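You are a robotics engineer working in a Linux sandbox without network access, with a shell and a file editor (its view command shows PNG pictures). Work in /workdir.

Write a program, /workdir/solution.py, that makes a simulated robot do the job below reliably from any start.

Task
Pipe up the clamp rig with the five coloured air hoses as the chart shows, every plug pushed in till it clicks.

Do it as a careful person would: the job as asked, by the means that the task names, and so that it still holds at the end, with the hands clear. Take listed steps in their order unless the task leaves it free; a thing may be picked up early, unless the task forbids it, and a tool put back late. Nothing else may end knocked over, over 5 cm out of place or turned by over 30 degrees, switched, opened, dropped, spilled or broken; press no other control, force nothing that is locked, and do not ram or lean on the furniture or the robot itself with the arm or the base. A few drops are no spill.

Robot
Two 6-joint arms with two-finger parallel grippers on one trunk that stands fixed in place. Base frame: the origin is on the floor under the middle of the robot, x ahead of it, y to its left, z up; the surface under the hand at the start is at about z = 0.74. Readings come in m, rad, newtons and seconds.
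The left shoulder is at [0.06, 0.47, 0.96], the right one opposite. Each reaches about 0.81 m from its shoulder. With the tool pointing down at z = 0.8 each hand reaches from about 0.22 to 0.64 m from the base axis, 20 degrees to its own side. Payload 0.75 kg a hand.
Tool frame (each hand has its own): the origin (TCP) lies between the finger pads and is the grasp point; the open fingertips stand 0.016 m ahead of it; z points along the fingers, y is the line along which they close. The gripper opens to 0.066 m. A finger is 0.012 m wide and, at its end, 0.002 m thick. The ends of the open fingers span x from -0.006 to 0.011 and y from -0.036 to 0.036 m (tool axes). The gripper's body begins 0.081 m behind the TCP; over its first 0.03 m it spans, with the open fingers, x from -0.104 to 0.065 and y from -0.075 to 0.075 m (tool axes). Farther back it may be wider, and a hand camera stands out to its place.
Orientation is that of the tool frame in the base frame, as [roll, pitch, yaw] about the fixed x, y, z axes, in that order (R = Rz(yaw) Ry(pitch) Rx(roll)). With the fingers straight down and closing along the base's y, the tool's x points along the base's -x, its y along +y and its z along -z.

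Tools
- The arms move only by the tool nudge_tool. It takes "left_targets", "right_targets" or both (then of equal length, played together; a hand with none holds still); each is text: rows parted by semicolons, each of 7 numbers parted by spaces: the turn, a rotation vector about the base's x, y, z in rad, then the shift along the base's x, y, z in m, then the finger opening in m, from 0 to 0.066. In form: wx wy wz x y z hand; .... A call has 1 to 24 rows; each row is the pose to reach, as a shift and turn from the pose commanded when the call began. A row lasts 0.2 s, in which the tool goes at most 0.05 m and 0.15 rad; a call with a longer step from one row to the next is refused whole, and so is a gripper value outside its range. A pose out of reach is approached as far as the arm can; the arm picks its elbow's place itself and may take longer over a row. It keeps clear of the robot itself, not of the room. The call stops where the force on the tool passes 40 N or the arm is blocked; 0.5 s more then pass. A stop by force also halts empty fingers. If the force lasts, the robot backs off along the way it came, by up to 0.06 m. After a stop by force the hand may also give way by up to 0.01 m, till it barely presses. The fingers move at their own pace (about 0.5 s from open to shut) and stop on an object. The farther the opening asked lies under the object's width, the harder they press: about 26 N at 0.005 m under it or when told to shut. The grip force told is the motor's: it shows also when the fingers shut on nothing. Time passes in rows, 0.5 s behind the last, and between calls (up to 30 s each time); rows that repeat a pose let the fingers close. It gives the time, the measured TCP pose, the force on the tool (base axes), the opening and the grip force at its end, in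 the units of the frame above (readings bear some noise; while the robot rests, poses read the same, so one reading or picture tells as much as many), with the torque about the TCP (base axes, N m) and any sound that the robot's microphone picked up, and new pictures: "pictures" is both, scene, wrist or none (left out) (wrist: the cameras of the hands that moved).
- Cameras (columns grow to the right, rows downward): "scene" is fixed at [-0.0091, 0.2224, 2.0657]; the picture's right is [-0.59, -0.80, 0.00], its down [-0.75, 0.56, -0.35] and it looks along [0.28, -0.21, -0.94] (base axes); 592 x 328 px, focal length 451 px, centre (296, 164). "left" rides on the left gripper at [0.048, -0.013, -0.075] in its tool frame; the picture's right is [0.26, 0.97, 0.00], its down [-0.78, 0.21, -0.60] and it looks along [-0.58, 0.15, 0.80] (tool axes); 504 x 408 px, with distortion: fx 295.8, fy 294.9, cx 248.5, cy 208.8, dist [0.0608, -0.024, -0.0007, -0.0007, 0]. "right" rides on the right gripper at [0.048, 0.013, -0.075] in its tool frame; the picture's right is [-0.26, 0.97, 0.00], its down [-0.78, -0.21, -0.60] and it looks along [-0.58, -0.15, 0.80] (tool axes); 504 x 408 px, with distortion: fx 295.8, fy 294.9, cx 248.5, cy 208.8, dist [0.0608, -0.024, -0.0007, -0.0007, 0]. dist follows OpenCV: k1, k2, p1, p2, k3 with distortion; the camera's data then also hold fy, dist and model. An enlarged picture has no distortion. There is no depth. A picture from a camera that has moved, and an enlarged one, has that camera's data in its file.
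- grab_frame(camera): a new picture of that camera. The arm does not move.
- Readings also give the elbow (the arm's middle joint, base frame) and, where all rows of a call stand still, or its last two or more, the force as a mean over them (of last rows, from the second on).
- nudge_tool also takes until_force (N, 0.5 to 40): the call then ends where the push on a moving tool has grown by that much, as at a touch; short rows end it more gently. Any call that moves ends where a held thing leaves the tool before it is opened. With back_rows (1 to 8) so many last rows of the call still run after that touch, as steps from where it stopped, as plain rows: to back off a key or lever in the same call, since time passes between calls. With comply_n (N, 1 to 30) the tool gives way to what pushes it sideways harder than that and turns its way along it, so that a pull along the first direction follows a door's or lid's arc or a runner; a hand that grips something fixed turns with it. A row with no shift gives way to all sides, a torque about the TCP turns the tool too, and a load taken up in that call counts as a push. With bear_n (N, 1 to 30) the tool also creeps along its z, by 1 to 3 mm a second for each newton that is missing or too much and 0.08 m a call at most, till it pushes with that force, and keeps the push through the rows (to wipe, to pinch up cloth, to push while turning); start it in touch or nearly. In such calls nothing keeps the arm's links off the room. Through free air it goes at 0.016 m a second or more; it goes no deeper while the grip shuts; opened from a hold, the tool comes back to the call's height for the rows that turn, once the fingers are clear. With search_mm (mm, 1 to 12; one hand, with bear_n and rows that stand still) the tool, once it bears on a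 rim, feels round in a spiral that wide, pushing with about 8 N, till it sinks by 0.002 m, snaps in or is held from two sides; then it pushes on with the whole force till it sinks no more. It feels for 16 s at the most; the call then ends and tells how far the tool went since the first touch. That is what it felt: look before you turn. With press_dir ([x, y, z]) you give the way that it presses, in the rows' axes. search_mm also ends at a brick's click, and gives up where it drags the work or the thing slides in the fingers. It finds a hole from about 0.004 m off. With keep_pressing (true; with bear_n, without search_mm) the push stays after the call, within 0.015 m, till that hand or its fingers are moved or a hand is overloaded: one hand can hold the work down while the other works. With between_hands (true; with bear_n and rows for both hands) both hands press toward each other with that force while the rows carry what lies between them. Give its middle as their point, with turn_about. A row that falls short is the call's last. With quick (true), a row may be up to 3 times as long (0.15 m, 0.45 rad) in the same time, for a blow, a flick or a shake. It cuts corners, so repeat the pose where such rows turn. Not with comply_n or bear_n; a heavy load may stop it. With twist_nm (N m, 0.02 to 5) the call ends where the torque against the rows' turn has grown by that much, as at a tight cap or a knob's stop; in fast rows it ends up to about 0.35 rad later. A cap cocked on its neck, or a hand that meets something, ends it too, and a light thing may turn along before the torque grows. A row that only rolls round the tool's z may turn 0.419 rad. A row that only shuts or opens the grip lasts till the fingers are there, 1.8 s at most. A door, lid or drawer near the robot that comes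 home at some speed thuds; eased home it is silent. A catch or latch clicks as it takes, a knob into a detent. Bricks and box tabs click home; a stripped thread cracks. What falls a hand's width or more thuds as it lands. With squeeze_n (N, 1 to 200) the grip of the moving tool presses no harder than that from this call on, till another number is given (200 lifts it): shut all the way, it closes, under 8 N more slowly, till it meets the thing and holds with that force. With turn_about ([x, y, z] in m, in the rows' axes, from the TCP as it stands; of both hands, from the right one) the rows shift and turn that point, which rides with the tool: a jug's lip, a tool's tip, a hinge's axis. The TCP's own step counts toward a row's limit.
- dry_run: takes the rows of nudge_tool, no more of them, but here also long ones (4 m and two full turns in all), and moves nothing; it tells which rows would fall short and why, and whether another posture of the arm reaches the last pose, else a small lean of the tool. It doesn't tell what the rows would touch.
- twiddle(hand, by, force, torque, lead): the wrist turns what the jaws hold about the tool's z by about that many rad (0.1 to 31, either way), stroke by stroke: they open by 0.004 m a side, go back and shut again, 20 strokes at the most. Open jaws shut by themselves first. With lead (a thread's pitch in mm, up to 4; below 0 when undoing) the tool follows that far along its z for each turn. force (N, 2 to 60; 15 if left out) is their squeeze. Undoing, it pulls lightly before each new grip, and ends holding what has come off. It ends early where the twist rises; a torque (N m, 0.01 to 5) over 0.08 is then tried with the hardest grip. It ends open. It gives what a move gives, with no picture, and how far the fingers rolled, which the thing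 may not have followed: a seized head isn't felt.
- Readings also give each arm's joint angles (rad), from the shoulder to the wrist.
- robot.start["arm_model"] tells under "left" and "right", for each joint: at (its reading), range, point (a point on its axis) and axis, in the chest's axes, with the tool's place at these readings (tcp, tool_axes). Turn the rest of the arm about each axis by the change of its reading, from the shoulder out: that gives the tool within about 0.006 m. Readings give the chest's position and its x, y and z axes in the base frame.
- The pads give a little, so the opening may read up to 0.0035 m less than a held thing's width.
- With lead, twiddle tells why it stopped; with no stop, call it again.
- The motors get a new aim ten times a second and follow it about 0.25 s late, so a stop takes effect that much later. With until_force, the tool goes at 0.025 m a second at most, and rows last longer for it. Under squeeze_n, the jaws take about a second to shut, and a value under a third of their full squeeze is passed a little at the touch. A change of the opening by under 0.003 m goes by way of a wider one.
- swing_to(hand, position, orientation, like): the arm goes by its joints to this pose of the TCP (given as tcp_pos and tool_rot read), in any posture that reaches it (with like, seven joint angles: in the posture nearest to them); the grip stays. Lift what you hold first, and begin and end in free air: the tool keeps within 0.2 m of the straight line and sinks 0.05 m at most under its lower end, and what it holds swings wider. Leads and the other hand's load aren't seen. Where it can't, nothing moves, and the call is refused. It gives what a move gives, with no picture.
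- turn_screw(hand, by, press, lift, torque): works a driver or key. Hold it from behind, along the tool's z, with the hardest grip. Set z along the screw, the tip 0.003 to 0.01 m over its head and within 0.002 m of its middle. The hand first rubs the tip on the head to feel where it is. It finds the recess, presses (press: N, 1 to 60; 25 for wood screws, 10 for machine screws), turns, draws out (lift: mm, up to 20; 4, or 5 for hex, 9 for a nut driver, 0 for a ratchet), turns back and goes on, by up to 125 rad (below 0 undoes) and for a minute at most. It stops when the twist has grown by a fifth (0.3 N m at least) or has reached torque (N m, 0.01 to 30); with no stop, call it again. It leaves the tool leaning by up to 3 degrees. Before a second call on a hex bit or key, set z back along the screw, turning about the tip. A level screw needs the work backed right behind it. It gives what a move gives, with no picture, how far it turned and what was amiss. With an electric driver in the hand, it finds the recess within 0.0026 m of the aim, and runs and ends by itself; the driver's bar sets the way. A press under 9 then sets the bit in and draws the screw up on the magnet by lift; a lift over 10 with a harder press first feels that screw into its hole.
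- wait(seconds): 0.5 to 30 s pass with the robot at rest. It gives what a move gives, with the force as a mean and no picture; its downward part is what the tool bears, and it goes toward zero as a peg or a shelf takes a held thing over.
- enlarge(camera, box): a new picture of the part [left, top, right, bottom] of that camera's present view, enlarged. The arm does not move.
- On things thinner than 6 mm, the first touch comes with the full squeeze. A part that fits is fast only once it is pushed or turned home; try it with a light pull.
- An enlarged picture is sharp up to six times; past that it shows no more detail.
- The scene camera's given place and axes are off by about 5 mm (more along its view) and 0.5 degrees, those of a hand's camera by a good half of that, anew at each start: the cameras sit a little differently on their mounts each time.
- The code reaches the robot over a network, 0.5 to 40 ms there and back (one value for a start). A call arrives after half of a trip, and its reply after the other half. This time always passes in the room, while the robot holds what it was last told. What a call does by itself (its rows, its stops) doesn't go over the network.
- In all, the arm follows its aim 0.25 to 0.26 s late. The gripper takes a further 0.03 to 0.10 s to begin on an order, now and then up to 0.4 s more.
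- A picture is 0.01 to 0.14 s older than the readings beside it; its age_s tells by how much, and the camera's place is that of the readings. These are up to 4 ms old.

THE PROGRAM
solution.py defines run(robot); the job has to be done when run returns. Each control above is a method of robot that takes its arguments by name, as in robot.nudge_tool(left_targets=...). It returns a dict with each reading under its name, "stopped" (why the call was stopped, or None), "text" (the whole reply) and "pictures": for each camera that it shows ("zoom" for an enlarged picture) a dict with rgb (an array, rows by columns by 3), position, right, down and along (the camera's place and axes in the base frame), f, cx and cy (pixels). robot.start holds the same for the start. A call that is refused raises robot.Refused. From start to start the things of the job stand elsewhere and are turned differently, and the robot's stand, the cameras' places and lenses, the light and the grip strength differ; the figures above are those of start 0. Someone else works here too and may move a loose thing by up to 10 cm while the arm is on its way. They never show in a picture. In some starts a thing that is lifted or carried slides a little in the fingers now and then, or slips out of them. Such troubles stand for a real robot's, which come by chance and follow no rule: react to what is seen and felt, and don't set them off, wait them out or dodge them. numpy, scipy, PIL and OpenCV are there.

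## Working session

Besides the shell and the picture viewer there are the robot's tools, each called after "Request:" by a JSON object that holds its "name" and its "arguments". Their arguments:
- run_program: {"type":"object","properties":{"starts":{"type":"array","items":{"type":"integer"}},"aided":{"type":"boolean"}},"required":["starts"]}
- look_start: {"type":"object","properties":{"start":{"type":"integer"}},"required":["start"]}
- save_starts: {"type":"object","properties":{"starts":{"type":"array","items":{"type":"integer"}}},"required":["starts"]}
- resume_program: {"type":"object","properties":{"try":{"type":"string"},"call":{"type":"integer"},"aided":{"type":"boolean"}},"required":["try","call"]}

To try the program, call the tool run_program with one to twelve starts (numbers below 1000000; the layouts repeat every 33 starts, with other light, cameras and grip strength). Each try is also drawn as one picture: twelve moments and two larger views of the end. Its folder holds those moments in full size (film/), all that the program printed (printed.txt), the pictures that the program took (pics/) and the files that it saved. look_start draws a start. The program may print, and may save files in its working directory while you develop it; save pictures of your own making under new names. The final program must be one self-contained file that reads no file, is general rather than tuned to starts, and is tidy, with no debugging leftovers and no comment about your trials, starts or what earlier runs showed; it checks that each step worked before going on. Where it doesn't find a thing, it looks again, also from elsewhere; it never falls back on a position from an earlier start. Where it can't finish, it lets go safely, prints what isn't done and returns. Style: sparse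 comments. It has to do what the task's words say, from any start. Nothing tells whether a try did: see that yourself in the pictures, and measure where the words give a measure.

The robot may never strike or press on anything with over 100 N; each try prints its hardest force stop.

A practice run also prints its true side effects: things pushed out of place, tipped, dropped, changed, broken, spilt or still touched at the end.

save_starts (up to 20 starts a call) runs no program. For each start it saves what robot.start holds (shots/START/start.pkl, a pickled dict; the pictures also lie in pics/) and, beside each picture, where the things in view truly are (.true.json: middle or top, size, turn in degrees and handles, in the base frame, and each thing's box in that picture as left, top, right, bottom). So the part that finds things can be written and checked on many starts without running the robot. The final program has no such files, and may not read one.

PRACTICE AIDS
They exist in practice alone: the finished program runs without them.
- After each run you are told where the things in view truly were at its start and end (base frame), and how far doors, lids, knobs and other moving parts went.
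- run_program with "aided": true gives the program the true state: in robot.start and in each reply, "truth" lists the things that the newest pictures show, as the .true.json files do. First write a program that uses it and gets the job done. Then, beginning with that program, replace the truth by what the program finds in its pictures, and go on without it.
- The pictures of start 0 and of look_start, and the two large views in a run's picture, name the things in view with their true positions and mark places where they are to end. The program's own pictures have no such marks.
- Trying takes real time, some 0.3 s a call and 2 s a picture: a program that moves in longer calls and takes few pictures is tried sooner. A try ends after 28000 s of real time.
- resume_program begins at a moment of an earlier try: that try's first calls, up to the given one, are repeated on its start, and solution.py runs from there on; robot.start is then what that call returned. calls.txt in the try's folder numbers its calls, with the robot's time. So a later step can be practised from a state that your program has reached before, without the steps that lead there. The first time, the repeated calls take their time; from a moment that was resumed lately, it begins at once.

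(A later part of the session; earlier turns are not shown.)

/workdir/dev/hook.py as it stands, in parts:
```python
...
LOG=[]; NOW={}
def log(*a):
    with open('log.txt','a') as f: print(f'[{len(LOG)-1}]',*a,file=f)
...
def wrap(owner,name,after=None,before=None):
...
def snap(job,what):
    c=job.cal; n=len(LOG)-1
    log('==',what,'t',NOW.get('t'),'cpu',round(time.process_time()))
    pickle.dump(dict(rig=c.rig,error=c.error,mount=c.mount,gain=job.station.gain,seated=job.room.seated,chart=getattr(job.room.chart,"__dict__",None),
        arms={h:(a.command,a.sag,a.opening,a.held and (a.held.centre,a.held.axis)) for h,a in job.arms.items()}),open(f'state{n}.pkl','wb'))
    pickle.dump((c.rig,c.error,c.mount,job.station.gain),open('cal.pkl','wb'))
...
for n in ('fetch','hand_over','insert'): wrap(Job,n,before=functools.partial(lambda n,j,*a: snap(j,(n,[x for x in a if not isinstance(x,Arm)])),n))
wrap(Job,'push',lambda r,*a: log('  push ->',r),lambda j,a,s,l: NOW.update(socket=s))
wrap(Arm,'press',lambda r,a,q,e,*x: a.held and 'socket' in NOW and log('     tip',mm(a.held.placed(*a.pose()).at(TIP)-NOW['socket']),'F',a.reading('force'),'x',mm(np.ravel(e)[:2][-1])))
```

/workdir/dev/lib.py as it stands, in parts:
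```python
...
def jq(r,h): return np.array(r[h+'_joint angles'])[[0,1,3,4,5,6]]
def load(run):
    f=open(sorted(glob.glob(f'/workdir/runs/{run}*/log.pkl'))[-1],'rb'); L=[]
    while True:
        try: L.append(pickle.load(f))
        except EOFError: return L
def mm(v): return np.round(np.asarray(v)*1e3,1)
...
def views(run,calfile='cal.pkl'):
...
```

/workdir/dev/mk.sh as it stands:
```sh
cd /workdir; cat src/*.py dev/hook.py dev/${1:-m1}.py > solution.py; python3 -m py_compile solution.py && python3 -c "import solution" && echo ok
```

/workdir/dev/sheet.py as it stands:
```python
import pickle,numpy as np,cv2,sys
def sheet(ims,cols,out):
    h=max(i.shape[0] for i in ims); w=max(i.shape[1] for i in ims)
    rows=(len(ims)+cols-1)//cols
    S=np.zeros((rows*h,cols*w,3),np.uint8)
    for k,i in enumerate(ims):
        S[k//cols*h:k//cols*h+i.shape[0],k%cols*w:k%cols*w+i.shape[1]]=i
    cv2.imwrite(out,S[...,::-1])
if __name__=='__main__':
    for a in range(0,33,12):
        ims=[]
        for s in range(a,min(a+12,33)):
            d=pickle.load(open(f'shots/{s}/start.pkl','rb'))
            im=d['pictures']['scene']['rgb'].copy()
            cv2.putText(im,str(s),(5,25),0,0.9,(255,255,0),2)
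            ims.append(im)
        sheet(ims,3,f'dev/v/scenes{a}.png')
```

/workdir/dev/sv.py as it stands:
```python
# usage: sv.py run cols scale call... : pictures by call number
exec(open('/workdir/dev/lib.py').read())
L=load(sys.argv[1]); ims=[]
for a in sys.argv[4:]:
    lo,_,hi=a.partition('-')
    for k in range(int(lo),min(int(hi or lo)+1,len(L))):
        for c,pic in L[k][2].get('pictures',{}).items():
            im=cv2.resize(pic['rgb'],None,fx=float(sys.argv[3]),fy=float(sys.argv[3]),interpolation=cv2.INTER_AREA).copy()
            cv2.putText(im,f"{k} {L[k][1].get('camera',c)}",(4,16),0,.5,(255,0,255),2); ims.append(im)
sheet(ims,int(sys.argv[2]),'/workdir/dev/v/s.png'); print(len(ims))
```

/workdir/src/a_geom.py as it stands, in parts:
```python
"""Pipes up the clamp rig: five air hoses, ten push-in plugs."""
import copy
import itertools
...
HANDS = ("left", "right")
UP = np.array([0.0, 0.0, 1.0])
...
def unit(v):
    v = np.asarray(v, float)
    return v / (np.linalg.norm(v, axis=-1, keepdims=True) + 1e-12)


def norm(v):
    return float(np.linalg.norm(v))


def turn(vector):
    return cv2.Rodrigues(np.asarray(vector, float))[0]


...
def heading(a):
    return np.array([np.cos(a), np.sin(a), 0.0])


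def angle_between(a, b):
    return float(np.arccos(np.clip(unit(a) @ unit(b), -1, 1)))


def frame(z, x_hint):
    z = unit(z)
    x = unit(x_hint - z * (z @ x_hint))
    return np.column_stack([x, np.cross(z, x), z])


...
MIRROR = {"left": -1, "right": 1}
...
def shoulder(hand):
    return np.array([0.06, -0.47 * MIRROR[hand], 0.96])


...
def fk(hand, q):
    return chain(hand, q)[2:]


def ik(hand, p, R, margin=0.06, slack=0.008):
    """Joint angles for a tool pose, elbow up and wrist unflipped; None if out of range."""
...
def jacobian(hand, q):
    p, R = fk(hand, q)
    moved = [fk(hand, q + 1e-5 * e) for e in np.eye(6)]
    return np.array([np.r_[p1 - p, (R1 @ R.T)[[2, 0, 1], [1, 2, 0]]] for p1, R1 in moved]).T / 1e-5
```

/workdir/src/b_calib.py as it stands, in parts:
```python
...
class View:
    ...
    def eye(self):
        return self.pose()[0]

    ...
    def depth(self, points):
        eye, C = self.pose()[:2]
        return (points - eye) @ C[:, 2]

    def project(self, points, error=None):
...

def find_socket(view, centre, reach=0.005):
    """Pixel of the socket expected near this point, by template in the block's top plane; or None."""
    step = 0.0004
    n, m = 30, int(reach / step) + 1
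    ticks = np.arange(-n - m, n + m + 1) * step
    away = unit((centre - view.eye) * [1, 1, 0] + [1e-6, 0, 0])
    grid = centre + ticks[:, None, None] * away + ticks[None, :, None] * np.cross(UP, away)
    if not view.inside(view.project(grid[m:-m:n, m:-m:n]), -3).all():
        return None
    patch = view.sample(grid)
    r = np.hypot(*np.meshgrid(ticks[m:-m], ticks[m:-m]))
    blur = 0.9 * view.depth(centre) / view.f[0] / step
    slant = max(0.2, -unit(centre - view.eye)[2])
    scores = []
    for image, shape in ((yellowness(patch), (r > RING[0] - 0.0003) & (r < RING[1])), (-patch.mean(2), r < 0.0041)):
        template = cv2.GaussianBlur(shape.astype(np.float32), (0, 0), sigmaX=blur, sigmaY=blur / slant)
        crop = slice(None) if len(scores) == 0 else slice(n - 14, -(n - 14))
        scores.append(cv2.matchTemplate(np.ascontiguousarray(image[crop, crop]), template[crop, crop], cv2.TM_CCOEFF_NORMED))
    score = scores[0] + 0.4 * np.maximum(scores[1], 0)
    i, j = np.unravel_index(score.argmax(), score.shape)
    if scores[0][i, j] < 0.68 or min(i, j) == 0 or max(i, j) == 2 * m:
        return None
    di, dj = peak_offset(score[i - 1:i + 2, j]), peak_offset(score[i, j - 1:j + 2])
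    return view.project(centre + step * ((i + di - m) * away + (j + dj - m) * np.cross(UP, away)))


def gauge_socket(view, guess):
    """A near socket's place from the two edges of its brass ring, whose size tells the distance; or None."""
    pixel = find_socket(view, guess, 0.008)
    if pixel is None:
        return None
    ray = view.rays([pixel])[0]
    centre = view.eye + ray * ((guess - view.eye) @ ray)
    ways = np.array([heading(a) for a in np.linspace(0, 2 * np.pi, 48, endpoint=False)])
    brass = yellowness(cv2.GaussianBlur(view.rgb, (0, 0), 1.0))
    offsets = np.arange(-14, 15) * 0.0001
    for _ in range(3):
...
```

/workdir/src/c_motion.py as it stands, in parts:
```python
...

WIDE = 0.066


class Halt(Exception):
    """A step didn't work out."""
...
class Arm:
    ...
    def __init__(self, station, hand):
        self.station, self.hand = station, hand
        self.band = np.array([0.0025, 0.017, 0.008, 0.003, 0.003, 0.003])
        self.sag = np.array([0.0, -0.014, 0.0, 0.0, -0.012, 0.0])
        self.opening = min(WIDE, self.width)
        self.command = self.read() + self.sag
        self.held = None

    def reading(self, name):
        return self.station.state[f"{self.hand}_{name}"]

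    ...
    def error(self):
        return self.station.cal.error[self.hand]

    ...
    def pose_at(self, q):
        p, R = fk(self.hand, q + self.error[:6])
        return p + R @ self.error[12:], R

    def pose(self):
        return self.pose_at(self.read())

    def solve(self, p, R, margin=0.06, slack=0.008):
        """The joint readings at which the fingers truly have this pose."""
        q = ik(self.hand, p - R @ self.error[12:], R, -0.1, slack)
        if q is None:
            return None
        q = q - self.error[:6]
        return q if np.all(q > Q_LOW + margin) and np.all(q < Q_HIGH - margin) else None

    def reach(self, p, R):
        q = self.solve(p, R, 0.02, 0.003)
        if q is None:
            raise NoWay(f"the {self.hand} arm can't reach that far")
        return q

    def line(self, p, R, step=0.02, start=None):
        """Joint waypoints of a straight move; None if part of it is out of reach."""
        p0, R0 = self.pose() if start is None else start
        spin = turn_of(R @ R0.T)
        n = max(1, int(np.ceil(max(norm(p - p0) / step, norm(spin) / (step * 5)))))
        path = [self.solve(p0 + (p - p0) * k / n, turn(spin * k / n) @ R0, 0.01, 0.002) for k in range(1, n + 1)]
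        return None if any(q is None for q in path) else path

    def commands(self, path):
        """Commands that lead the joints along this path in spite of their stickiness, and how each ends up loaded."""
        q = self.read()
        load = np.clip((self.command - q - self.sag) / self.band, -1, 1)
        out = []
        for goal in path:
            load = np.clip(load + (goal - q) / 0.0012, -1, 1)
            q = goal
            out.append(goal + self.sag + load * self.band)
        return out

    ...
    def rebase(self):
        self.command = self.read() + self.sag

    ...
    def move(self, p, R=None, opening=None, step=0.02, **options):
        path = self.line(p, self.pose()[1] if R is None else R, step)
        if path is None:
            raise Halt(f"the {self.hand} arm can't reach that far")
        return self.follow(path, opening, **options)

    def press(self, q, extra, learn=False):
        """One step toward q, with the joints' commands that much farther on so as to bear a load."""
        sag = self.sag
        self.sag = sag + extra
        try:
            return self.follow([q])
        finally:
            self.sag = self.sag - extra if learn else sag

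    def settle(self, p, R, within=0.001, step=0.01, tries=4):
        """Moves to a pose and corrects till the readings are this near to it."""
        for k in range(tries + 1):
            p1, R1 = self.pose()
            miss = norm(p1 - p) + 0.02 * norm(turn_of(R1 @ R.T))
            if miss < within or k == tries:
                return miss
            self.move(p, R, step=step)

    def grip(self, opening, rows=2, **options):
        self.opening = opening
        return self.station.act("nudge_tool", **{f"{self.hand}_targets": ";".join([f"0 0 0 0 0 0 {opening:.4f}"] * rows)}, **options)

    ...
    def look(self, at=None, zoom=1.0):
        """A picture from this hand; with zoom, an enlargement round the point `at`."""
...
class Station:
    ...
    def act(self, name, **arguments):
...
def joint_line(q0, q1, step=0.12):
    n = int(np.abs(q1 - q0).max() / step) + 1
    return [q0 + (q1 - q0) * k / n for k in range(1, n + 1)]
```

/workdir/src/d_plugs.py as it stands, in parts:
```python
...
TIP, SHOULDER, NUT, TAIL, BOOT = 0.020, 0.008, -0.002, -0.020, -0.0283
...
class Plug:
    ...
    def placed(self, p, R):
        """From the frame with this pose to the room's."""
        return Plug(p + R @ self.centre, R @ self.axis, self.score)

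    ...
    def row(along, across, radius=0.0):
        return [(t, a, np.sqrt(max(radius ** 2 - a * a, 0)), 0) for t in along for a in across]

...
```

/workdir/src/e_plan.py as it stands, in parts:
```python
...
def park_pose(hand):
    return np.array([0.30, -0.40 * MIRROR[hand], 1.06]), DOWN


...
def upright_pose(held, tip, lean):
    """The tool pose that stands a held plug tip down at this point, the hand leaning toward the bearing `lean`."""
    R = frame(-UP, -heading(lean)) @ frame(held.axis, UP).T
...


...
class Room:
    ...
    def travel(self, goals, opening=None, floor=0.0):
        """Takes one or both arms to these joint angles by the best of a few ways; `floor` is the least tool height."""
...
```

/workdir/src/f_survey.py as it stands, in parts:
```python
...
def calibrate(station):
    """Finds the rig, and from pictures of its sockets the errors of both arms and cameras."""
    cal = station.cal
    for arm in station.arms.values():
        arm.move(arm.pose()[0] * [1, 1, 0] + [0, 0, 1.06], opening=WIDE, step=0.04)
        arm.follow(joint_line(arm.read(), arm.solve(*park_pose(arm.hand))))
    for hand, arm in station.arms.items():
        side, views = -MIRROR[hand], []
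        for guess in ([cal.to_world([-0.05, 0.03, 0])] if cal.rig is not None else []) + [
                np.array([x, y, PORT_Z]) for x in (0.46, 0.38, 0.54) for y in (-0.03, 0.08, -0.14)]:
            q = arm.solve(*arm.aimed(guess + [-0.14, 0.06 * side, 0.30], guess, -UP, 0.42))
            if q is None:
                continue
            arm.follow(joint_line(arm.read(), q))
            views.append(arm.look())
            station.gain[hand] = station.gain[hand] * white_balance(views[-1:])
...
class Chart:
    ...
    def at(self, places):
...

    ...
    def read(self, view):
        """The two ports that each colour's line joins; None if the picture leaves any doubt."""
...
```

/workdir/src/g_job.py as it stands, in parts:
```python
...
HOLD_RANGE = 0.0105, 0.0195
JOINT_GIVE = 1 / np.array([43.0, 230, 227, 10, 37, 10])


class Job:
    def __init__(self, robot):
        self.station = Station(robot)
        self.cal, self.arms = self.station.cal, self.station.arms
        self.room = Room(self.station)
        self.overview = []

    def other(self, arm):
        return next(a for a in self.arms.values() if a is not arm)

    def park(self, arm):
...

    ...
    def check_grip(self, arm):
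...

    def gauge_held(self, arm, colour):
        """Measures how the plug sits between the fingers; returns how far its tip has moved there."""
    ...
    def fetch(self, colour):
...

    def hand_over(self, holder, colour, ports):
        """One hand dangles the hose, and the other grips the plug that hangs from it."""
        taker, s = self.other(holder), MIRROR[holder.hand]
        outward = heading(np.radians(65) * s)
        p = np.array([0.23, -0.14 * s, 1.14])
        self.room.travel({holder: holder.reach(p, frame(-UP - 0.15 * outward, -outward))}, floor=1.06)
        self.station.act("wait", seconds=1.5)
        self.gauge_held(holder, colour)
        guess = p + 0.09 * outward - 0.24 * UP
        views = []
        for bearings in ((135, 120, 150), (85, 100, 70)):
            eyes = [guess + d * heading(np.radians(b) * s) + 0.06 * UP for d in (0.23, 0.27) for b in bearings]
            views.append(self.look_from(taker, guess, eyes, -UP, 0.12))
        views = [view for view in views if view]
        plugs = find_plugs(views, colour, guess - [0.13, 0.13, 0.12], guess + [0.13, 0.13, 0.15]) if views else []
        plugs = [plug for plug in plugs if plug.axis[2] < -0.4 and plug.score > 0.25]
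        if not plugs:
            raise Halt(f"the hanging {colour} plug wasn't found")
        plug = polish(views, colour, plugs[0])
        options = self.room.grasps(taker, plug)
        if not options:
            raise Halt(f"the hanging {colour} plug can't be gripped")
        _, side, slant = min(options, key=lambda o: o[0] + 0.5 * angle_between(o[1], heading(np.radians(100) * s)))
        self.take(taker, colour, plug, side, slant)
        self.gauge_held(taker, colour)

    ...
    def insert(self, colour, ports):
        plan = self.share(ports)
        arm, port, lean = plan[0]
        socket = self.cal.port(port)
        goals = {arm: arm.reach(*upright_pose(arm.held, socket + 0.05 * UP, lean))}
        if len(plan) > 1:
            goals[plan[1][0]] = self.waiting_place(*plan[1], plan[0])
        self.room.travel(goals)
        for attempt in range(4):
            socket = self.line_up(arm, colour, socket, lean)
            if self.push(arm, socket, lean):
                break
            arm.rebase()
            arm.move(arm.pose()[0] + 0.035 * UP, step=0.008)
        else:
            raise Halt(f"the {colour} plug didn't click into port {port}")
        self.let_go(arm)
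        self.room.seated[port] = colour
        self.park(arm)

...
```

View /workdir/dev/v/s.png

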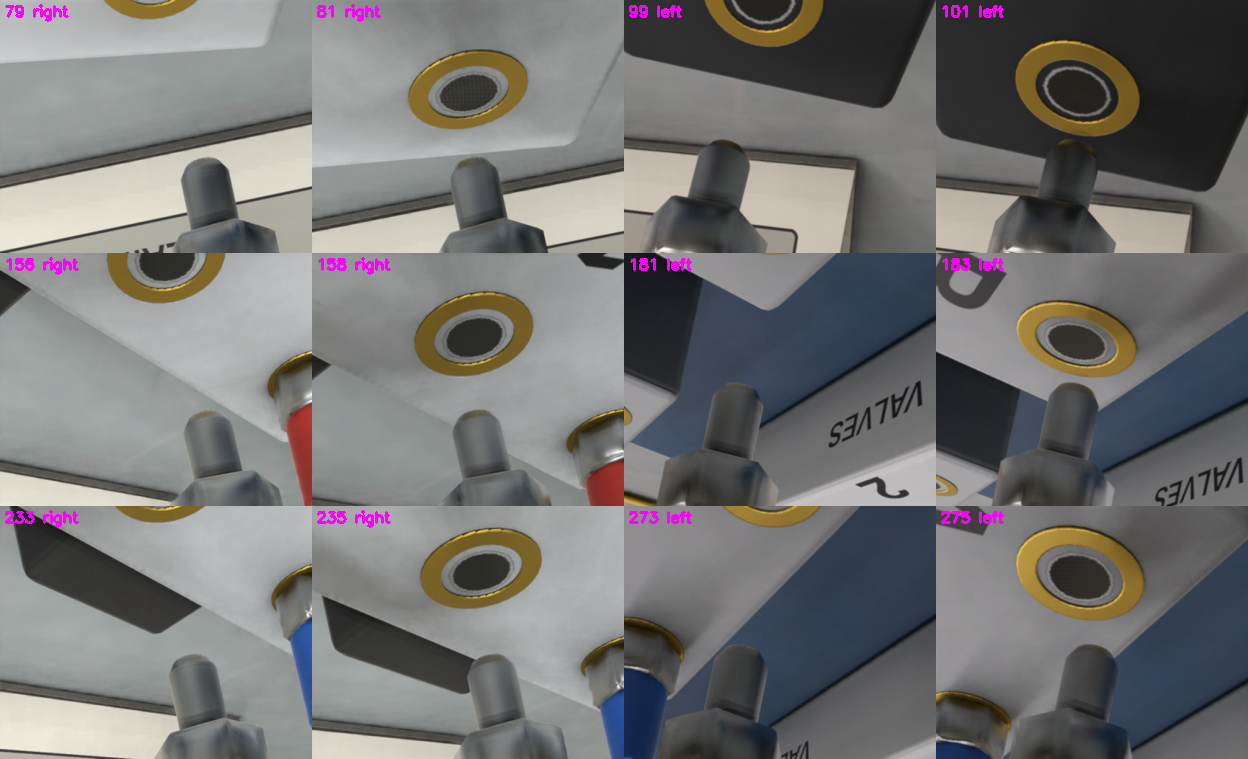

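```bash
cd /workdir; cat > dev/lagdata.py <<'E'
def lagdata(run):
    L=load(run); out={h:[] for h in HANDS}; st=L[0][2]
    def rq(r,h):
        q=jq(r,h); R=Rotation.from_euler('xyz',r[h+'_tool_rot']).as_matrix(); e=ik(h,np.array(r[h+'_tcp_pos']),R,-.1,0)
        return e if e is not None and q[4]>.2 and norm(e-q)<.05 else q
    cmd={h:fk(h,rq(st,h)+[0,-.014,0,0,-.012,0]) for h in HANDS}
    for i,(n,k,r) in enumerate(L):
        if n=='nudge_tool':
            for h in HANDS:
                if h+'_targets' in k:
                    rows=np.array([[float(x) for x in row.split()] for row in k[h+'_targets'].split(';')])
                    p0,R0=cmd[h]; cs=[ik(h,p0+x[3:6],turn(x[:3])@R0,-.2,0) for x in [np.zeros(7)]+list(rows)]
                    cmd[h]=(p0+rows[-1,3:6],turn(rows[-1,:3])@R0)
                    if r['stopped']: cmd[h]=fk(h,rq(r,h))
                    elif cs[-1] is not None and cs[-2] is not None: out[h].append(dict(i=i,c=cs[-1],dc=cs[-1]-cs[-2],q=rq(r,h),q0=rq(st,h),n=len(rows),F=r[h+'_force']))
        if 'left_tcp_pos' in r: st=r
    return out
E
cat > dev/t20.py <<'E'
exec(open('/workdir/dev/lib.py').read()); exec(open('/workdir/dev/lagdata.py').read())
D=lagdata('014_start8')
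for h,lo,hi in (('right',74,86),('right',152,163),('right',229,239),('right',250,257),('left',95,106),('left',269,280),('left',289,296)):
    for d in D[h]:
        if lo<=d['i']<=hi: print(h[0],d['i'],d['n'],' '.join(f"{(d['q']-d['q0'])[j]*1e3:6.1f}/{(d['c']-d['q'])[j]*1e3:5.1f}" for j in range(6)))
    print()
E
python3 dev/t20.py
```

```text
r 74 24 -153.6/ -6.5  518.7/ -1.8  143.8/  5.8 -799.9/-15.6 -1334.9/-18.1 1124.6/ 13.0
r 75 3  -21.3/ -5.3   51.1/  0.3   50.2/ -1.9  -87.9/-16.4 -172.4/-12.7  129.5/ 14.3
r 77 3   -3.1/ -2.4   30.0/  4.2   11.1/ -5.5 -114.4/-20.8  -39.1/ -2.4  129.8/ 17.8
r 80 4    1.6/  1.2   35.5/  3.3    2.0/ -9.8  -59.0/-21.1   -5.7/ -3.3   59.3/ 21.0
r 82 1    2.6/ -0.1    7.9/  1.2   -1.5/-10.2   -3.1/-32.9   -0.2/ -8.3    6.9/ 33.7
r 83 1    0.1/ -4.2    5.0/  2.4    1.7/ -2.3  -39.6/-19.5  -10.3/ -6.8   43.3/ 19.2
r 84 1   -2.5/ -3.2    7.0/  6.8   -0.7/ -5.0   35.1/-16.1   -1.0/ -1.7  -13.1/ 14.7
r 85 1    3.1/ -2.9    6.5/  9.4    1.1/ -7.6  -34.7/-34.1   -0.1/ -9.4   13.6/ 33.7
r 86 1   -0.2/ -6.1    2.1/ 11.7   -1.0/-13.3  -10.2/-31.1   -2.2/ -9.1   10.2/ 31.6

r 152 20 -420.2/ -8.6  329.0/  0.7 -507.3/ -1.5 -682.1/ 28.6  -54.0/ -5.0  511.4/-14.5
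r 154 3   -0.9/ -9.6   31.7/ -0.5   10.1/ -3.7   73.0/ 19.2  -32.0/ -5.5  -21.7/ -5.5
r 157 3   -2.0/ -7.8   28.5/  3.2   -1.4/-18.3   30.0/ 27.2  -20.1/ -0.5  -31.0/-21.3
r 159 1    0.0/ -4.2    7.5/  1.0   -0.8/ -1.2   14.2/ 36.2    6.0/  1.2  -23.3/-31.0
r 160 1    0.5/ -3.5    4.3/  1.3    3.7/ -1.7   36.7/ 21.9   -8.3/ -3.1  -43.6/-11.9
r 161 1   -0.7/ -2.0    1.5/  3.0    2.8/ -7.3  -12.4/ 19.5    0.5/ -1.4   22.1/-15.1
r 162 1    1.0/ -1.6    6.9/  3.5    0.2/-21.0    6.4/ 33.6   -3.7/ -1.4  -16.0/-26.5
r 163 1    0.1/ -1.3    6.4/  5.7   -5.8/-18.5   12.7/ 44.1    1.2/ -5.4   -9.5/-39.3

r 229 19 -571.4/ -1.5  372.9/  4.7  610.4/  0.2 1343.0/ 29.3 -1585.5/ -4.7 -1673.8/-22.2
r 231 4   -0.0/ -0.7   60.8/  5.3   -0.8/-19.7  179.5/ 20.9    2.1/  7.9 -178.0/-18.9
r 234 3    0.0/ -0.2   38.2/  4.4   -3.2/-18.4   67.6/ 23.7    7.2/  6.9  -79.0/-26.7
r 236 1    0.6/  1.4    2.7/  3.7    7.3/ -3.5   30.2/ 14.6    2.3/ -0.3  -40.5/-13.8
r 237 1    1.7/  0.0    2.4/  5.6    4.9/ -8.2    5.0/  7.5   -8.0/  4.1   -1.6/ -2.9
r 238 1   -0.2/ -3.8    8.4/  6.1   -3.3/-21.1   -1.9/ 24.2    4.6/ 10.3    2.8/-23.0
r 239 1   -2.6/ -2.3   11.6/  3.0   -3.6/-19.6   32.9/ 17.3    5.6/  5.4  -42.1/-12.0

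r 250 4   20.3/  1.1   67.7/  2.8 -118.2/-21.9 -244.5/  6.0   45.2/  1.9  258.8/ -1.2
r 252 1   -0.6/ -3.8    4.9/  0.5   -0.4/ -2.5  -14.1/ 18.3   13.6/ -9.7   11.8/-17.4
r 253 1   -2.0/ -3.1    8.1/  1.2    1.8/  2.5   19.3/ 20.9  -15.9/-13.4  -20.9/-19.8
r 254 1   -0.8/  0.4    2.3/  0.8    5.5/  4.3   11.8/ 19.7   -6.5/-17.2  -11.4/-20.1
r 255 1    1.2/  1.7    4.0/  1.5    6.1/  1.0    6.1/ 17.2  -12.8/-12.2   -8.9/-17.1
r 256 1    1.3/  0.9    5.3/  1.4    0.2/ -7.9    2.4/ 20.4   -1.4/-12.1   -5.9/-18.0
r 257 1    0.7/ -2.3    2.0/  5.4   -0.3/-10.4    0.7/ 29.9   -2.1/-14.9    4.3/-31.3

l 95 6   12.1/ -0.9  351.0/  5.9 -331.8/-21.8  -29.6/ -8.1  -15.5/-16.2   44.4/  5.0
l 97 3   -5.4/ -4.2   36.3/  5.7   -9.6/-22.1  -16.5/ -6.8  -25.0/-12.3   16.4/  1.3
l 100 3   -5.2/ -0.7   32.0/  5.5    9.4/ -8.5  -59.6/-12.9  -28.4/ -0.7   61.1/ 10.7
l 102 1    1.8/  2.5    7.9/  4.5   -0.3/-18.3  -23.0/-10.7   14.5/ -1.6   24.0/ 12.2
l 103 1    2.3/  2.0    5.7/  4.6    0.1/-18.8   -4.4/-18.4   -2.3/-16.0   14.1/ 15.6
l 104 1    0.7/ -0.4    6.2/  4.8   -1.0/-13.5  -32.1/ -6.8  -15.5/-12.1   26.5/  6.7
l 105 1   -0.8/ -2.9    1.6/  5.5   -0.3/ -4.0   21.9/-15.6    0.7/ -4.0  -19.6/ 16.5
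l 106 1    0.9/ -4.1    1.9/  8.7    2.2/ -3.8  -22.2/-23.4   -1.8/ -2.4   30.0/ 18.3

l 269 1    0.3/  4.1   13.4/  6.5   -3.6/-21.4   32.7/ 14.3  -12.6/ -4.1  -27.2/-12.0
l 271 4   -5.6/ -0.7   42.1/  5.0   44.9/ -4.2  297.1/ 17.0  -31.3/ -3.9 -304.6/-15.4
l 274 3    0.2/  2.1   33.5/  6.9    5.2/ -7.5   77.6/  9.7  -17.1/  3.9  -99.3/-11.2
l 276 1    2.7/  1.9    7.0/  7.2   -0.4/-22.9    5.4/  9.4    2.2/ 14.5  -12.8/ -7.8
l 277 1   -0.2/ -2.6    9.3/  5.9   -7.0/-18.2   25.2/  1.0   10.7/  7.2  -25.4/  2.2
l 278 1   -2.7/ -1.6    1.9/  4.6    7.5/ -4.9  -15.3/  6.4   -8.6/  2.2   18.1/ -4.7
l 279 1    0.3/  1.3    7.7/  7.8   -1.7/-21.7   35.9/ 12.3   -3.3/  5.0  -37.4/-13.1
l 280 1    1.1/  2.0    2.0/  9.9   -1.1/-20.5   12.2/  9.0   -1.1/ 11.6  -10.0/-13.0

l 289 3   -6.8/ -2.0   34.3/  7.4    3.4/ -7.9  192.1/ 23.3  -31.6/ -1.2 -207.3/-20.3
l 291 1   -0.0/  1.2    3.4/  6.5    4.0/ -5.5   20.5/ 20.6   -6.7/  2.1  -15.8/-19.8
l 292 1    2.6/  0.5    3.4/  8.4    9.1/-11.9   23.7/  3.8    0.6/  4.8  -27.6/ -2.6
l 293 1   -1.7/ -2.7    6.7/  7.6   -6.7/-24.5    3.9/  1.9   -3.0/  2.3   -5.7/  0.3
l 294 1   -0.6/ -1.8    5.3/  8.2   -2.7/ -7.8   -5.7/ 13.4   -0.5/  2.3   11.4/-15.0
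l 295 1   -0.0/  0.8    3.5/  8.5    2.9/ -6.1   11.7/ 23.3   -4.4/  4.1  -15.3/-27.9
l 296 1   -0.4/  3.4    5.2/  8.8    1.5/ -5.7   32.7/ 11.7    0.6/  5.3  -40.2/-13.1
```

```bash
cd /workdir; python3 dev/sv.py 014_start0 4 0.7 61-67; python3 - <<'E'
exec(open('/workdir/dev/lib.py').read())
L=load('014_start0')
for k in range(57,69):
    print(k,L[k][0],L[k][2].get('t'),[(t['centre'],t['tilt']) for t in L[k][2].get('truth',[]) if t['name']=='red hose plug'] if L[k][2].get('pictures') else '')
E
```

```text
4
57 nudge_tool 110.4 
58 wait 112.4 
59 enlarge None [([0.267, -0.057, 0.886], 7), ([0.212, -0.164, 1.128], 70)]
60 nudge_tool 117.4 
61 grab_frame None [([0.3, -0.1, 0.904], 16), ([0.212, -0.164, 1.129], 70)]
62 nudge_tool 122.7 
63 grab_frame None [([0.293, -0.091, 0.902], 14), ([0.211, -0.164, 1.13], 70)]
64 nudge_tool 131.0 
65 grab_frame None [([0.293, -0.092, 0.902], 14), ([0.211, -0.164, 1.132], 70)]
66 nudge_tool 132.9 
67 enlarge None [([0.282, -0.122, 0.903], 19), ([0.211, -0.164, 1.132], 70)]
68 grab_frame None [([0.284, -0.11, 0.896], 14), ([0.211, -0.164, 1.132], 70)]
```

View /workdir/dev/v/s.png

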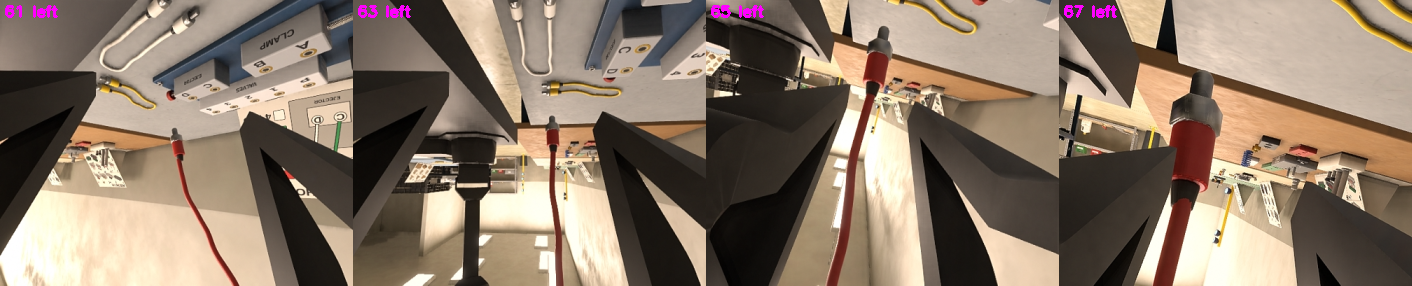

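```bash
cd /workdir; ls runs/014_start0/film; python3 - <<'E'
exec(open('/workdir/dev/lib.py').read())
L,cal,V=views('014_start0')
for k in (63,65,67,68):
    print(k,[t for t in L[k][2]['truth'] if t['name']=='red air hose'])
for k in (65,67):
    v=V[k]; p,R=v.pose()[2:]; print(k,mm(p),np.round(R,2).tolist())
    T=[t for t in L[k][2]['truth'] if t['name']=='red air hose'][0]
    print(mm((np.array(T['corners'])+[.01,.008,0]-p)@R).tolist())
import glob
fs=sorted(glob.glob('/workdir/runs/014_start0/film/*'))[-2:]
cv2.imwrite('/workdir/dev/v/s.png',np.hstack([cv2.imread(f) for f in fs]))
E
```

```text
00_0s.png
01_13s.png
02_28s.png
03_36s.png
04_50s.png
05_64s.png
06_77s.png
07_91s.png
08_105s.png
09_112s.png
10_131s.png
11_134s.png
63 [{'name': 'red air hose', 'centre': [0.273, -0.059, 1.06], 'corners': [[0.222, -0.142, 1.139], [0.222, -0.142, 1.139], [0.292, -0.011, 1.056], [0.28, -0.006, 1.078]], 'top_z': 1.142}]
65 [{'name': 'red air hose', 'centre': [0.273, -0.059, 1.061], 'corners': [[0.222, -0.142, 1.14], [0.222, -0.142, 1.14], [0.292, -0.012, 1.057], [0.279, -0.006, 1.079]], 'top_z': 1.143}]
67 [{'name': 'red air hose', 'centre': [0.271, -0.072, 1.058], 'corners': [[0.222, -0.143, 1.141], [0.222, -0.143, 1.141], [0.291, -0.024, 1.053], [0.278, -0.019, 1.076]], 'top_z': 1.144}]
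68 [{'name': 'red air hose', 'centre': [0.271, -0.07, 1.057], 'corners': [[0.222, -0.143, 1.141], [0.222, -0.143, 1.141], [0.291, -0.028, 1.048], [0.278, -0.019, 1.077]], 'top_z': 1.144}]
65 [304.9 -12.3 944.6] [[-0.0, 1.0, 0.0], [0.45, 0.0, -0.89], [-0.89, 0.0, -0.45]]
[[-229.1, -73.4, 20.5], [-229.1, -73.4, 20.5], [-96.6, -2.8, -58.0], [-113.5, -15.8, -73.3]]
67 [304.4 -47.8 930.2] [[-0.01, 1.0, 0.01], [0.45, 0.01, -0.89], [-0.89, -0.01, -0.45]]
[[-226.7, -74.8, -17.0], [-226.7, -74.8, -17.0], [-95.5, -3.9, -83.5], [-113.6, -17.0, -98.3]]
```

View /workdir/dev/v/s.png

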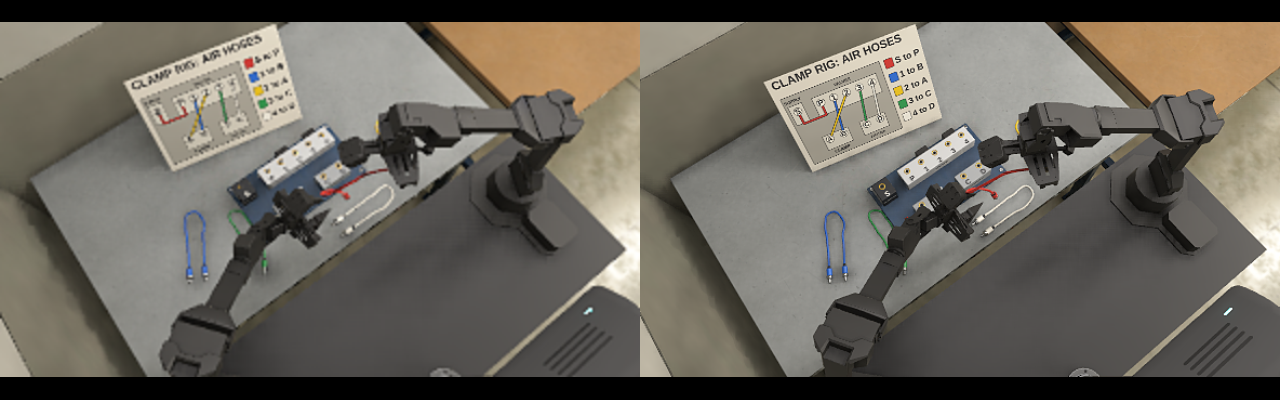

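```bash
cd /workdir; python3 - <<'E'
def sub(p,old,new,count=1):
    s=open(p).read(); assert old in s,(p,old); open(p,'w').write(s.replace(old,new,count))
def between(p,a,b,new):
    s=open(p).read(); i=s.index(a); j=s.index(b,i) if b else len(s); open(p,'w').write(s[:i]+new+s[j:])
open('/workdir/dev/ed.py','w').write('''def sub(p,old,new,count=1):
    p='/workdir/'+p; s=open(p).read(); assert old in s,(p,old); open(p,'w').write(s.replace(old,new,count))
def between(p,a,b,new):
    p='/workdir/'+p; s=open(p).read(); i=s.index(a); j=s.index(b,i) if b else len(s); open(p,'w').write(s[:i]+new+s[j:])
''')
sub('src/b_calib.py','view.project(grid[m:-m:n, m:-m:n]), -3)','view.project(grid[m:-m:n, m:-m:n]), -3 - overhang * view.f[0] / view.depth(centre))')
sub('src/b_calib.py','def find_socket(view, centre, reach=0.005):','def find_socket(view, centre, reach=0.005, overhang=0.0):')
sub('src/b_calib.py','find_socket(view, guess, 0.008)','find_socket(view, guess, 0.008, 0.008)')
sub('src/c_motion.py','''            load = np.clip(load + (goal - q) / 0.0012, -1, 1)
''','''            load = np.clip(load + (goal - q) / 0.0012, -1, 1) * (np.abs(goal - q) > 1e-6)
''')
sub('src/c_motion.py','''        self.command = self.read() + self.sag

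    def follow''','''        """Sets the robot's aim outright, so that it is known again."""
        self.command = self.read() + self.sag
        p, R = fk(self.hand, self.command)
        with contextlib.suppress(Halt):
            self.station.act("swing_to", hand=self.hand, position=p.tolist(), like=list(self.reading("joint angles")),
                             orientation=Rotation.from_matrix(R).as_euler("xyz").tolist())

    def follow''')
sub('src/a_geom.py','import copy','import contextlib\nimport copy')
between('src/c_motion.py','    def press(self','    def settle','''    def fall(self, point):
        """How a point on the tool moves for each metre that the shoulder joint alone lowers it."""
        way = np.cross(np.cross(UP, point - shoulder(self.hand)), point - shoulder(self.hand))
        return way / -way[2]

    def steer(self, point, shift, force=0.0, learn=True):
        """A fine step of a point on the tool, by shoulder and wrist alone, set to press down with this force."""
        q = self.read()
        J = jacobian(self.hand, q + self.error[:6])
        J[:3] += np.cross(J[3:].T, point - self.pose()[0]).T
        joints = [1, 3, 4, 5]
        step = np.linalg.lstsq((J * np.array([1, 1, 1, 0.01, 0.01, 0.004])[:, None])[:, joints[1:]].T.T, np.zeros(6), rcond=None)[0]
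''')
between('src/c_motion.py','    def steer(self','    def settle','''    def steer(self, point, shift, force=0.0, learn=True):
        """A fine step of a point on the tool, by shoulder and wrist alone, set to press down with this force."""
        q = self.read()
        J = jacobian(self.hand, q + self.error[:6])
        J[:3] += np.cross(J[3:].T, point - self.pose()[0]).T
        effort = np.vstack([J[3:, 3:] * [[0.01], [0.01], [0.004]], 0.0005 * np.eye(3)])
        A = np.vstack([J[:3, [1, 3, 4, 5]], np.c_[np.zeros(6), effort]])
        q[[1, 3, 4, 5]] += np.linalg.lstsq(A, np.r_[shift, np.zeros(6)], rcond=None)[0]
        sag, extra = self.sag, -force * J[2] / JOINT_STIFFNESS
        self.sag = sag + extra
        try:
            return self.follow([q])
        finally:
            self.sag = self.sag - extra if learn else sag

''')
sub('src/c_motion.py','WIDE = 0.066\n','WIDE = 0.066\nJOINT_STIFFNESS = np.array([43.0, 230, 227, 10, 37, 10])\n')
sub('src/g_job.py','JOINT_GIVE = 1 / np.array([43.0, 230, 227, 10, 37, 10])\n','')
sub('src/f_survey.py','''        arm.follow(joint_line(arm.read(), arm.solve(*park_pose(arm.hand))))
''','''        arm.follow(joint_line(arm.read(), arm.solve(*park_pose(arm.hand))))
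        arm.rebase()
''')
sub('src/c_motion.py','''    def pose(self):
        return self.pose_at(self.read())
''','''    def pose(self):
        return self.pose_at(self.read())

    @property
    def tip(self):
        return self.held.placed(*self.pose()).at(TIP)
''')
between('src/g_job.py','        for attempt in range(4):\n            socket = self.line_up',None,'''        for attempt in range(5):
            socket = self.line_up(arm, colour, socket, lean)
            if self.enter(arm, socket + 0.0009 * (attempt > 1) * heading(2.1 * attempt)) and self.push(arm, socket):
                break
            arm.move(arm.pose()[0] + (socket[2] + 0.028 - arm.tip[2]) * UP, step=0.008)
        else:
            raise Halt(f"the {colour} plug didn't click into port {port}")
        self.room.seated[port] = colour
        self.let_go(arm)
        self.park(arm)

    def line_up(self, arm, colour, socket, lean):
        """Brings the tip to just over the socket; returns the socket's place as this hand sees it."""
        for _ in range(3):
            arm.move(*upright_pose(arm.held, socket + 0.024 * UP, lean), step=0.008)
            if self.gauge_held(arm, colour) < 0.002:
                break
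        for height in (0.011, 0.008):
            arm.move(*upright_pose(arm.held, socket + height * UP, lean), step=0.006)
            seen = gauge_socket(arm.look(socket, 3.5), socket)
            if seen is not None:
                socket, off = seen, norm(seen - socket)
                if off < 0.002:
                    break
        arm.move(*upright_pose(arm.held, socket + 0.005 * UP, lean), step=0.006)
        return socket

    def enter(self, arm, socket):
        """Trims the tip's place just over the socket, then lowers it; tells whether it went into the mouth."""
        for k in range(10):
            shift, fall = socket - arm.tip, arm.fall(arm.tip)
            if norm(shift + shift[2] * fall) < 0.0003 + 0.00005 * k and shift[2] > -0.005:
                break
            arm.steer(arm.tip, shift - 0.003 * fall)
        force = 0.0
        while force < 5:
            height = arm.tip[2] - socket[2]
            if height < -0.0028:
                return True
            arm.steer(arm.tip, 0.0025 * arm.fall(arm.tip), force, height > 0.003)
            self.check_grip(arm)
            if arm.tip[2] - socket[2] > height - 0.0006:
                force += 2
        return False

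    def push(self, arm, socket):
        """Lowers the plug in small steps, pressing harder where it stands still, till it snaps in."""
        force = 2.0
        while force < 26 and arm.tip[2] > socket[2] - 0.021:
            height = arm.tip[2]
            reply = arm.steer(arm.tip, (socket - arm.tip) * [0.5, 0.5, 0] - 0.0025 * UP, force, False)
            if "snap" in (reply.get("heard") or ""):
                return True
            self.check_grip(arm)
            if arm.tip[2] > height - 0.001:
                force += 3
        return False

    def let_go(self, arm):
        arm.follow([arm.read()])
        arm.held = None
        arm.grip(0.028)
        p, R = arm.pose()
        for way in (-0.08 * R[:, 2], -0.04 * R[:, 2] + 0.04 * UP, 0.05 * UP):
            path = arm.line(p + way, R, 0.012)
            if path:
                return arm.follow(path)

    def step(self, colour, todo):
        holders = [arm for arm in self.arms.values() if arm.held]
        if len(holders) == len(todo):
            self.insert(colour, todo)
        elif holders:
            self.hand_over(holders[0], colour)
        else:
            self.fetch(colour)

    def recover(self, trouble):
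        for arm in self.arms.values():
            if not HOLD_RANGE[0] < arm.width < HOLD_RANGE[1]:
                arm.held = None
        if isinstance(trouble, BadGrip):
            self.let_go(trouble.arm)
        for arm in self.arms.values():
            if not arm.held:
                if arm.opening < WIDE:
                    self.let_go(arm)
                self.park(arm)
        if not any(arm.held for arm in self.arms.values()):
            self.overview = []

    def pipe(self, colour, ports):
        self.setbacks, trouble = 0, None
        while self.setbacks < 8:
            todo = [port for port in ports if port not in self.room.seated]
            if not todo:
                return True
            try:
                if trouble:
                    self.recover(trouble)
                    trouble = None
                self.step(colour, todo)
            except Halt as halt:
                print(f"{colour} hose: {halt}")
                self.setbacks, trouble = self.setbacks + 1, halt
        return False
''')
between('src/g_job.py','    def hand_over','        self.station.act("wait"','''    def hand_over(self, holder, colour):
        """One hand dangles the hose, and the other grips the plug that hangs from it."""
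        taker, s = self.other(holder), MIRROR[holder.hand]
        outward = heading(np.radians((25, 5, 45)[self.setbacks % 3]) * s)
        p = np.array([0.25, -0.19 * s, 1.14])
        self.park(taker)
        self.room.travel({holder: holder.reach(p, frame(-UP - 0.15 * outward, -outward))}, floor=1.06)
''')
sub('src/g_job.py','((135, 120, 150), (85, 100, 70))','((145, 135, 155), (105, 115, 125))')
sub('src/g_job.py','''        _, side, slant = min(options, key=lambda o: o[0] + 0.5 * angle_between(o[1], heading(np.radians(100) * s)))
''','''        bulge = unit(0.2 * outward - plug.axis * [1, 1, 0])
        _, side, slant = min(options, key=lambda o: o[0] + 0.5 * angle_between(o[1], heading(np.radians(110) * s))
                             + 4 * max(0, o[1] @ bulge - 0.4))
''')
sub('src/g_job.py','        self.overview = []\n\n    def other','        self.overview = []\n        self.setbacks = 0\n\n    def other')
s=open('dev/hook.py').read()
i=s.index("wrap(Job,'push'"); j=s.index('class Wall')
s=s[:i]+'''wrap(Job,'push',lambda r,j,a,s: log('  push ->',r,mm(a.tip-s),a.reading('force')))
wrap(Job,'enter',lambda r,j,a,s: log('  enter ->',r,mm(a.tip-s),len(LOG)-NOW['n']),lambda j,a,s: NOW.update(socket=s,n=len(LOG)))
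wrap(Arm,'steer',lambda r,a,p,d,f=0,*x: log('     tip',mm(a.tip-NOW['socket']),'asked',mm(d),'F',a.reading('force'),f))
wrap(Job,'recover',before=lambda j,t: snap(j,('recover',str(t))))
def print(*a,**k):
    import builtins
    if k: builtins.print(*a,**k)
    else: log('PRINT',*a)
'''
open('dev/hook.py','w').write(s)
E
sh dev/mk.sh
```

```text
Traceback (most recent call last):
  File "<stdin>", line 194, in <module>
ValueError: substring not found
Traceback (most recent call last):
  File "<string>", line 1, in <module>
    import solution
  File "/workdir/solution.py", line 1615, in <module>
    wrap(Arm,'press',lambda r,a,q,e,*x: a.held and 'socket' in NOW and log('     tip',mm(a.held.placed(*a.pose()).at(TIP)-NOW['socket']),'F',a.reading('force'),'x',mm(np.ravel(e)[:2][-1])))
    ~~~~^^^^^^^^^^^^^^^^^^^^^^^^^^^^^^^^^^^^^^^^^^^^^^^^^^^^^^^^^^^^^^^^^^^^^^^^^^^^^^^^^^^^^^^^^^^^^^^^^^^^^^^^^^^^^^^^^^^^^^^^^^^^^^^^^^^^^^^^^^^^^^^^^^^^^^^^^^^^^^^^^^^^^^^^^^^^^^^^^^^^^
  File "/workdir/solution.py", line 1587, in wrap
    f=owner[name] if isinstance(owner,dict) else getattr(owner,name)
                                                 ~~~~~~~^^^^^^^^^^^^
AttributeError: type object 'Arm' has no attribute 'press'
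```

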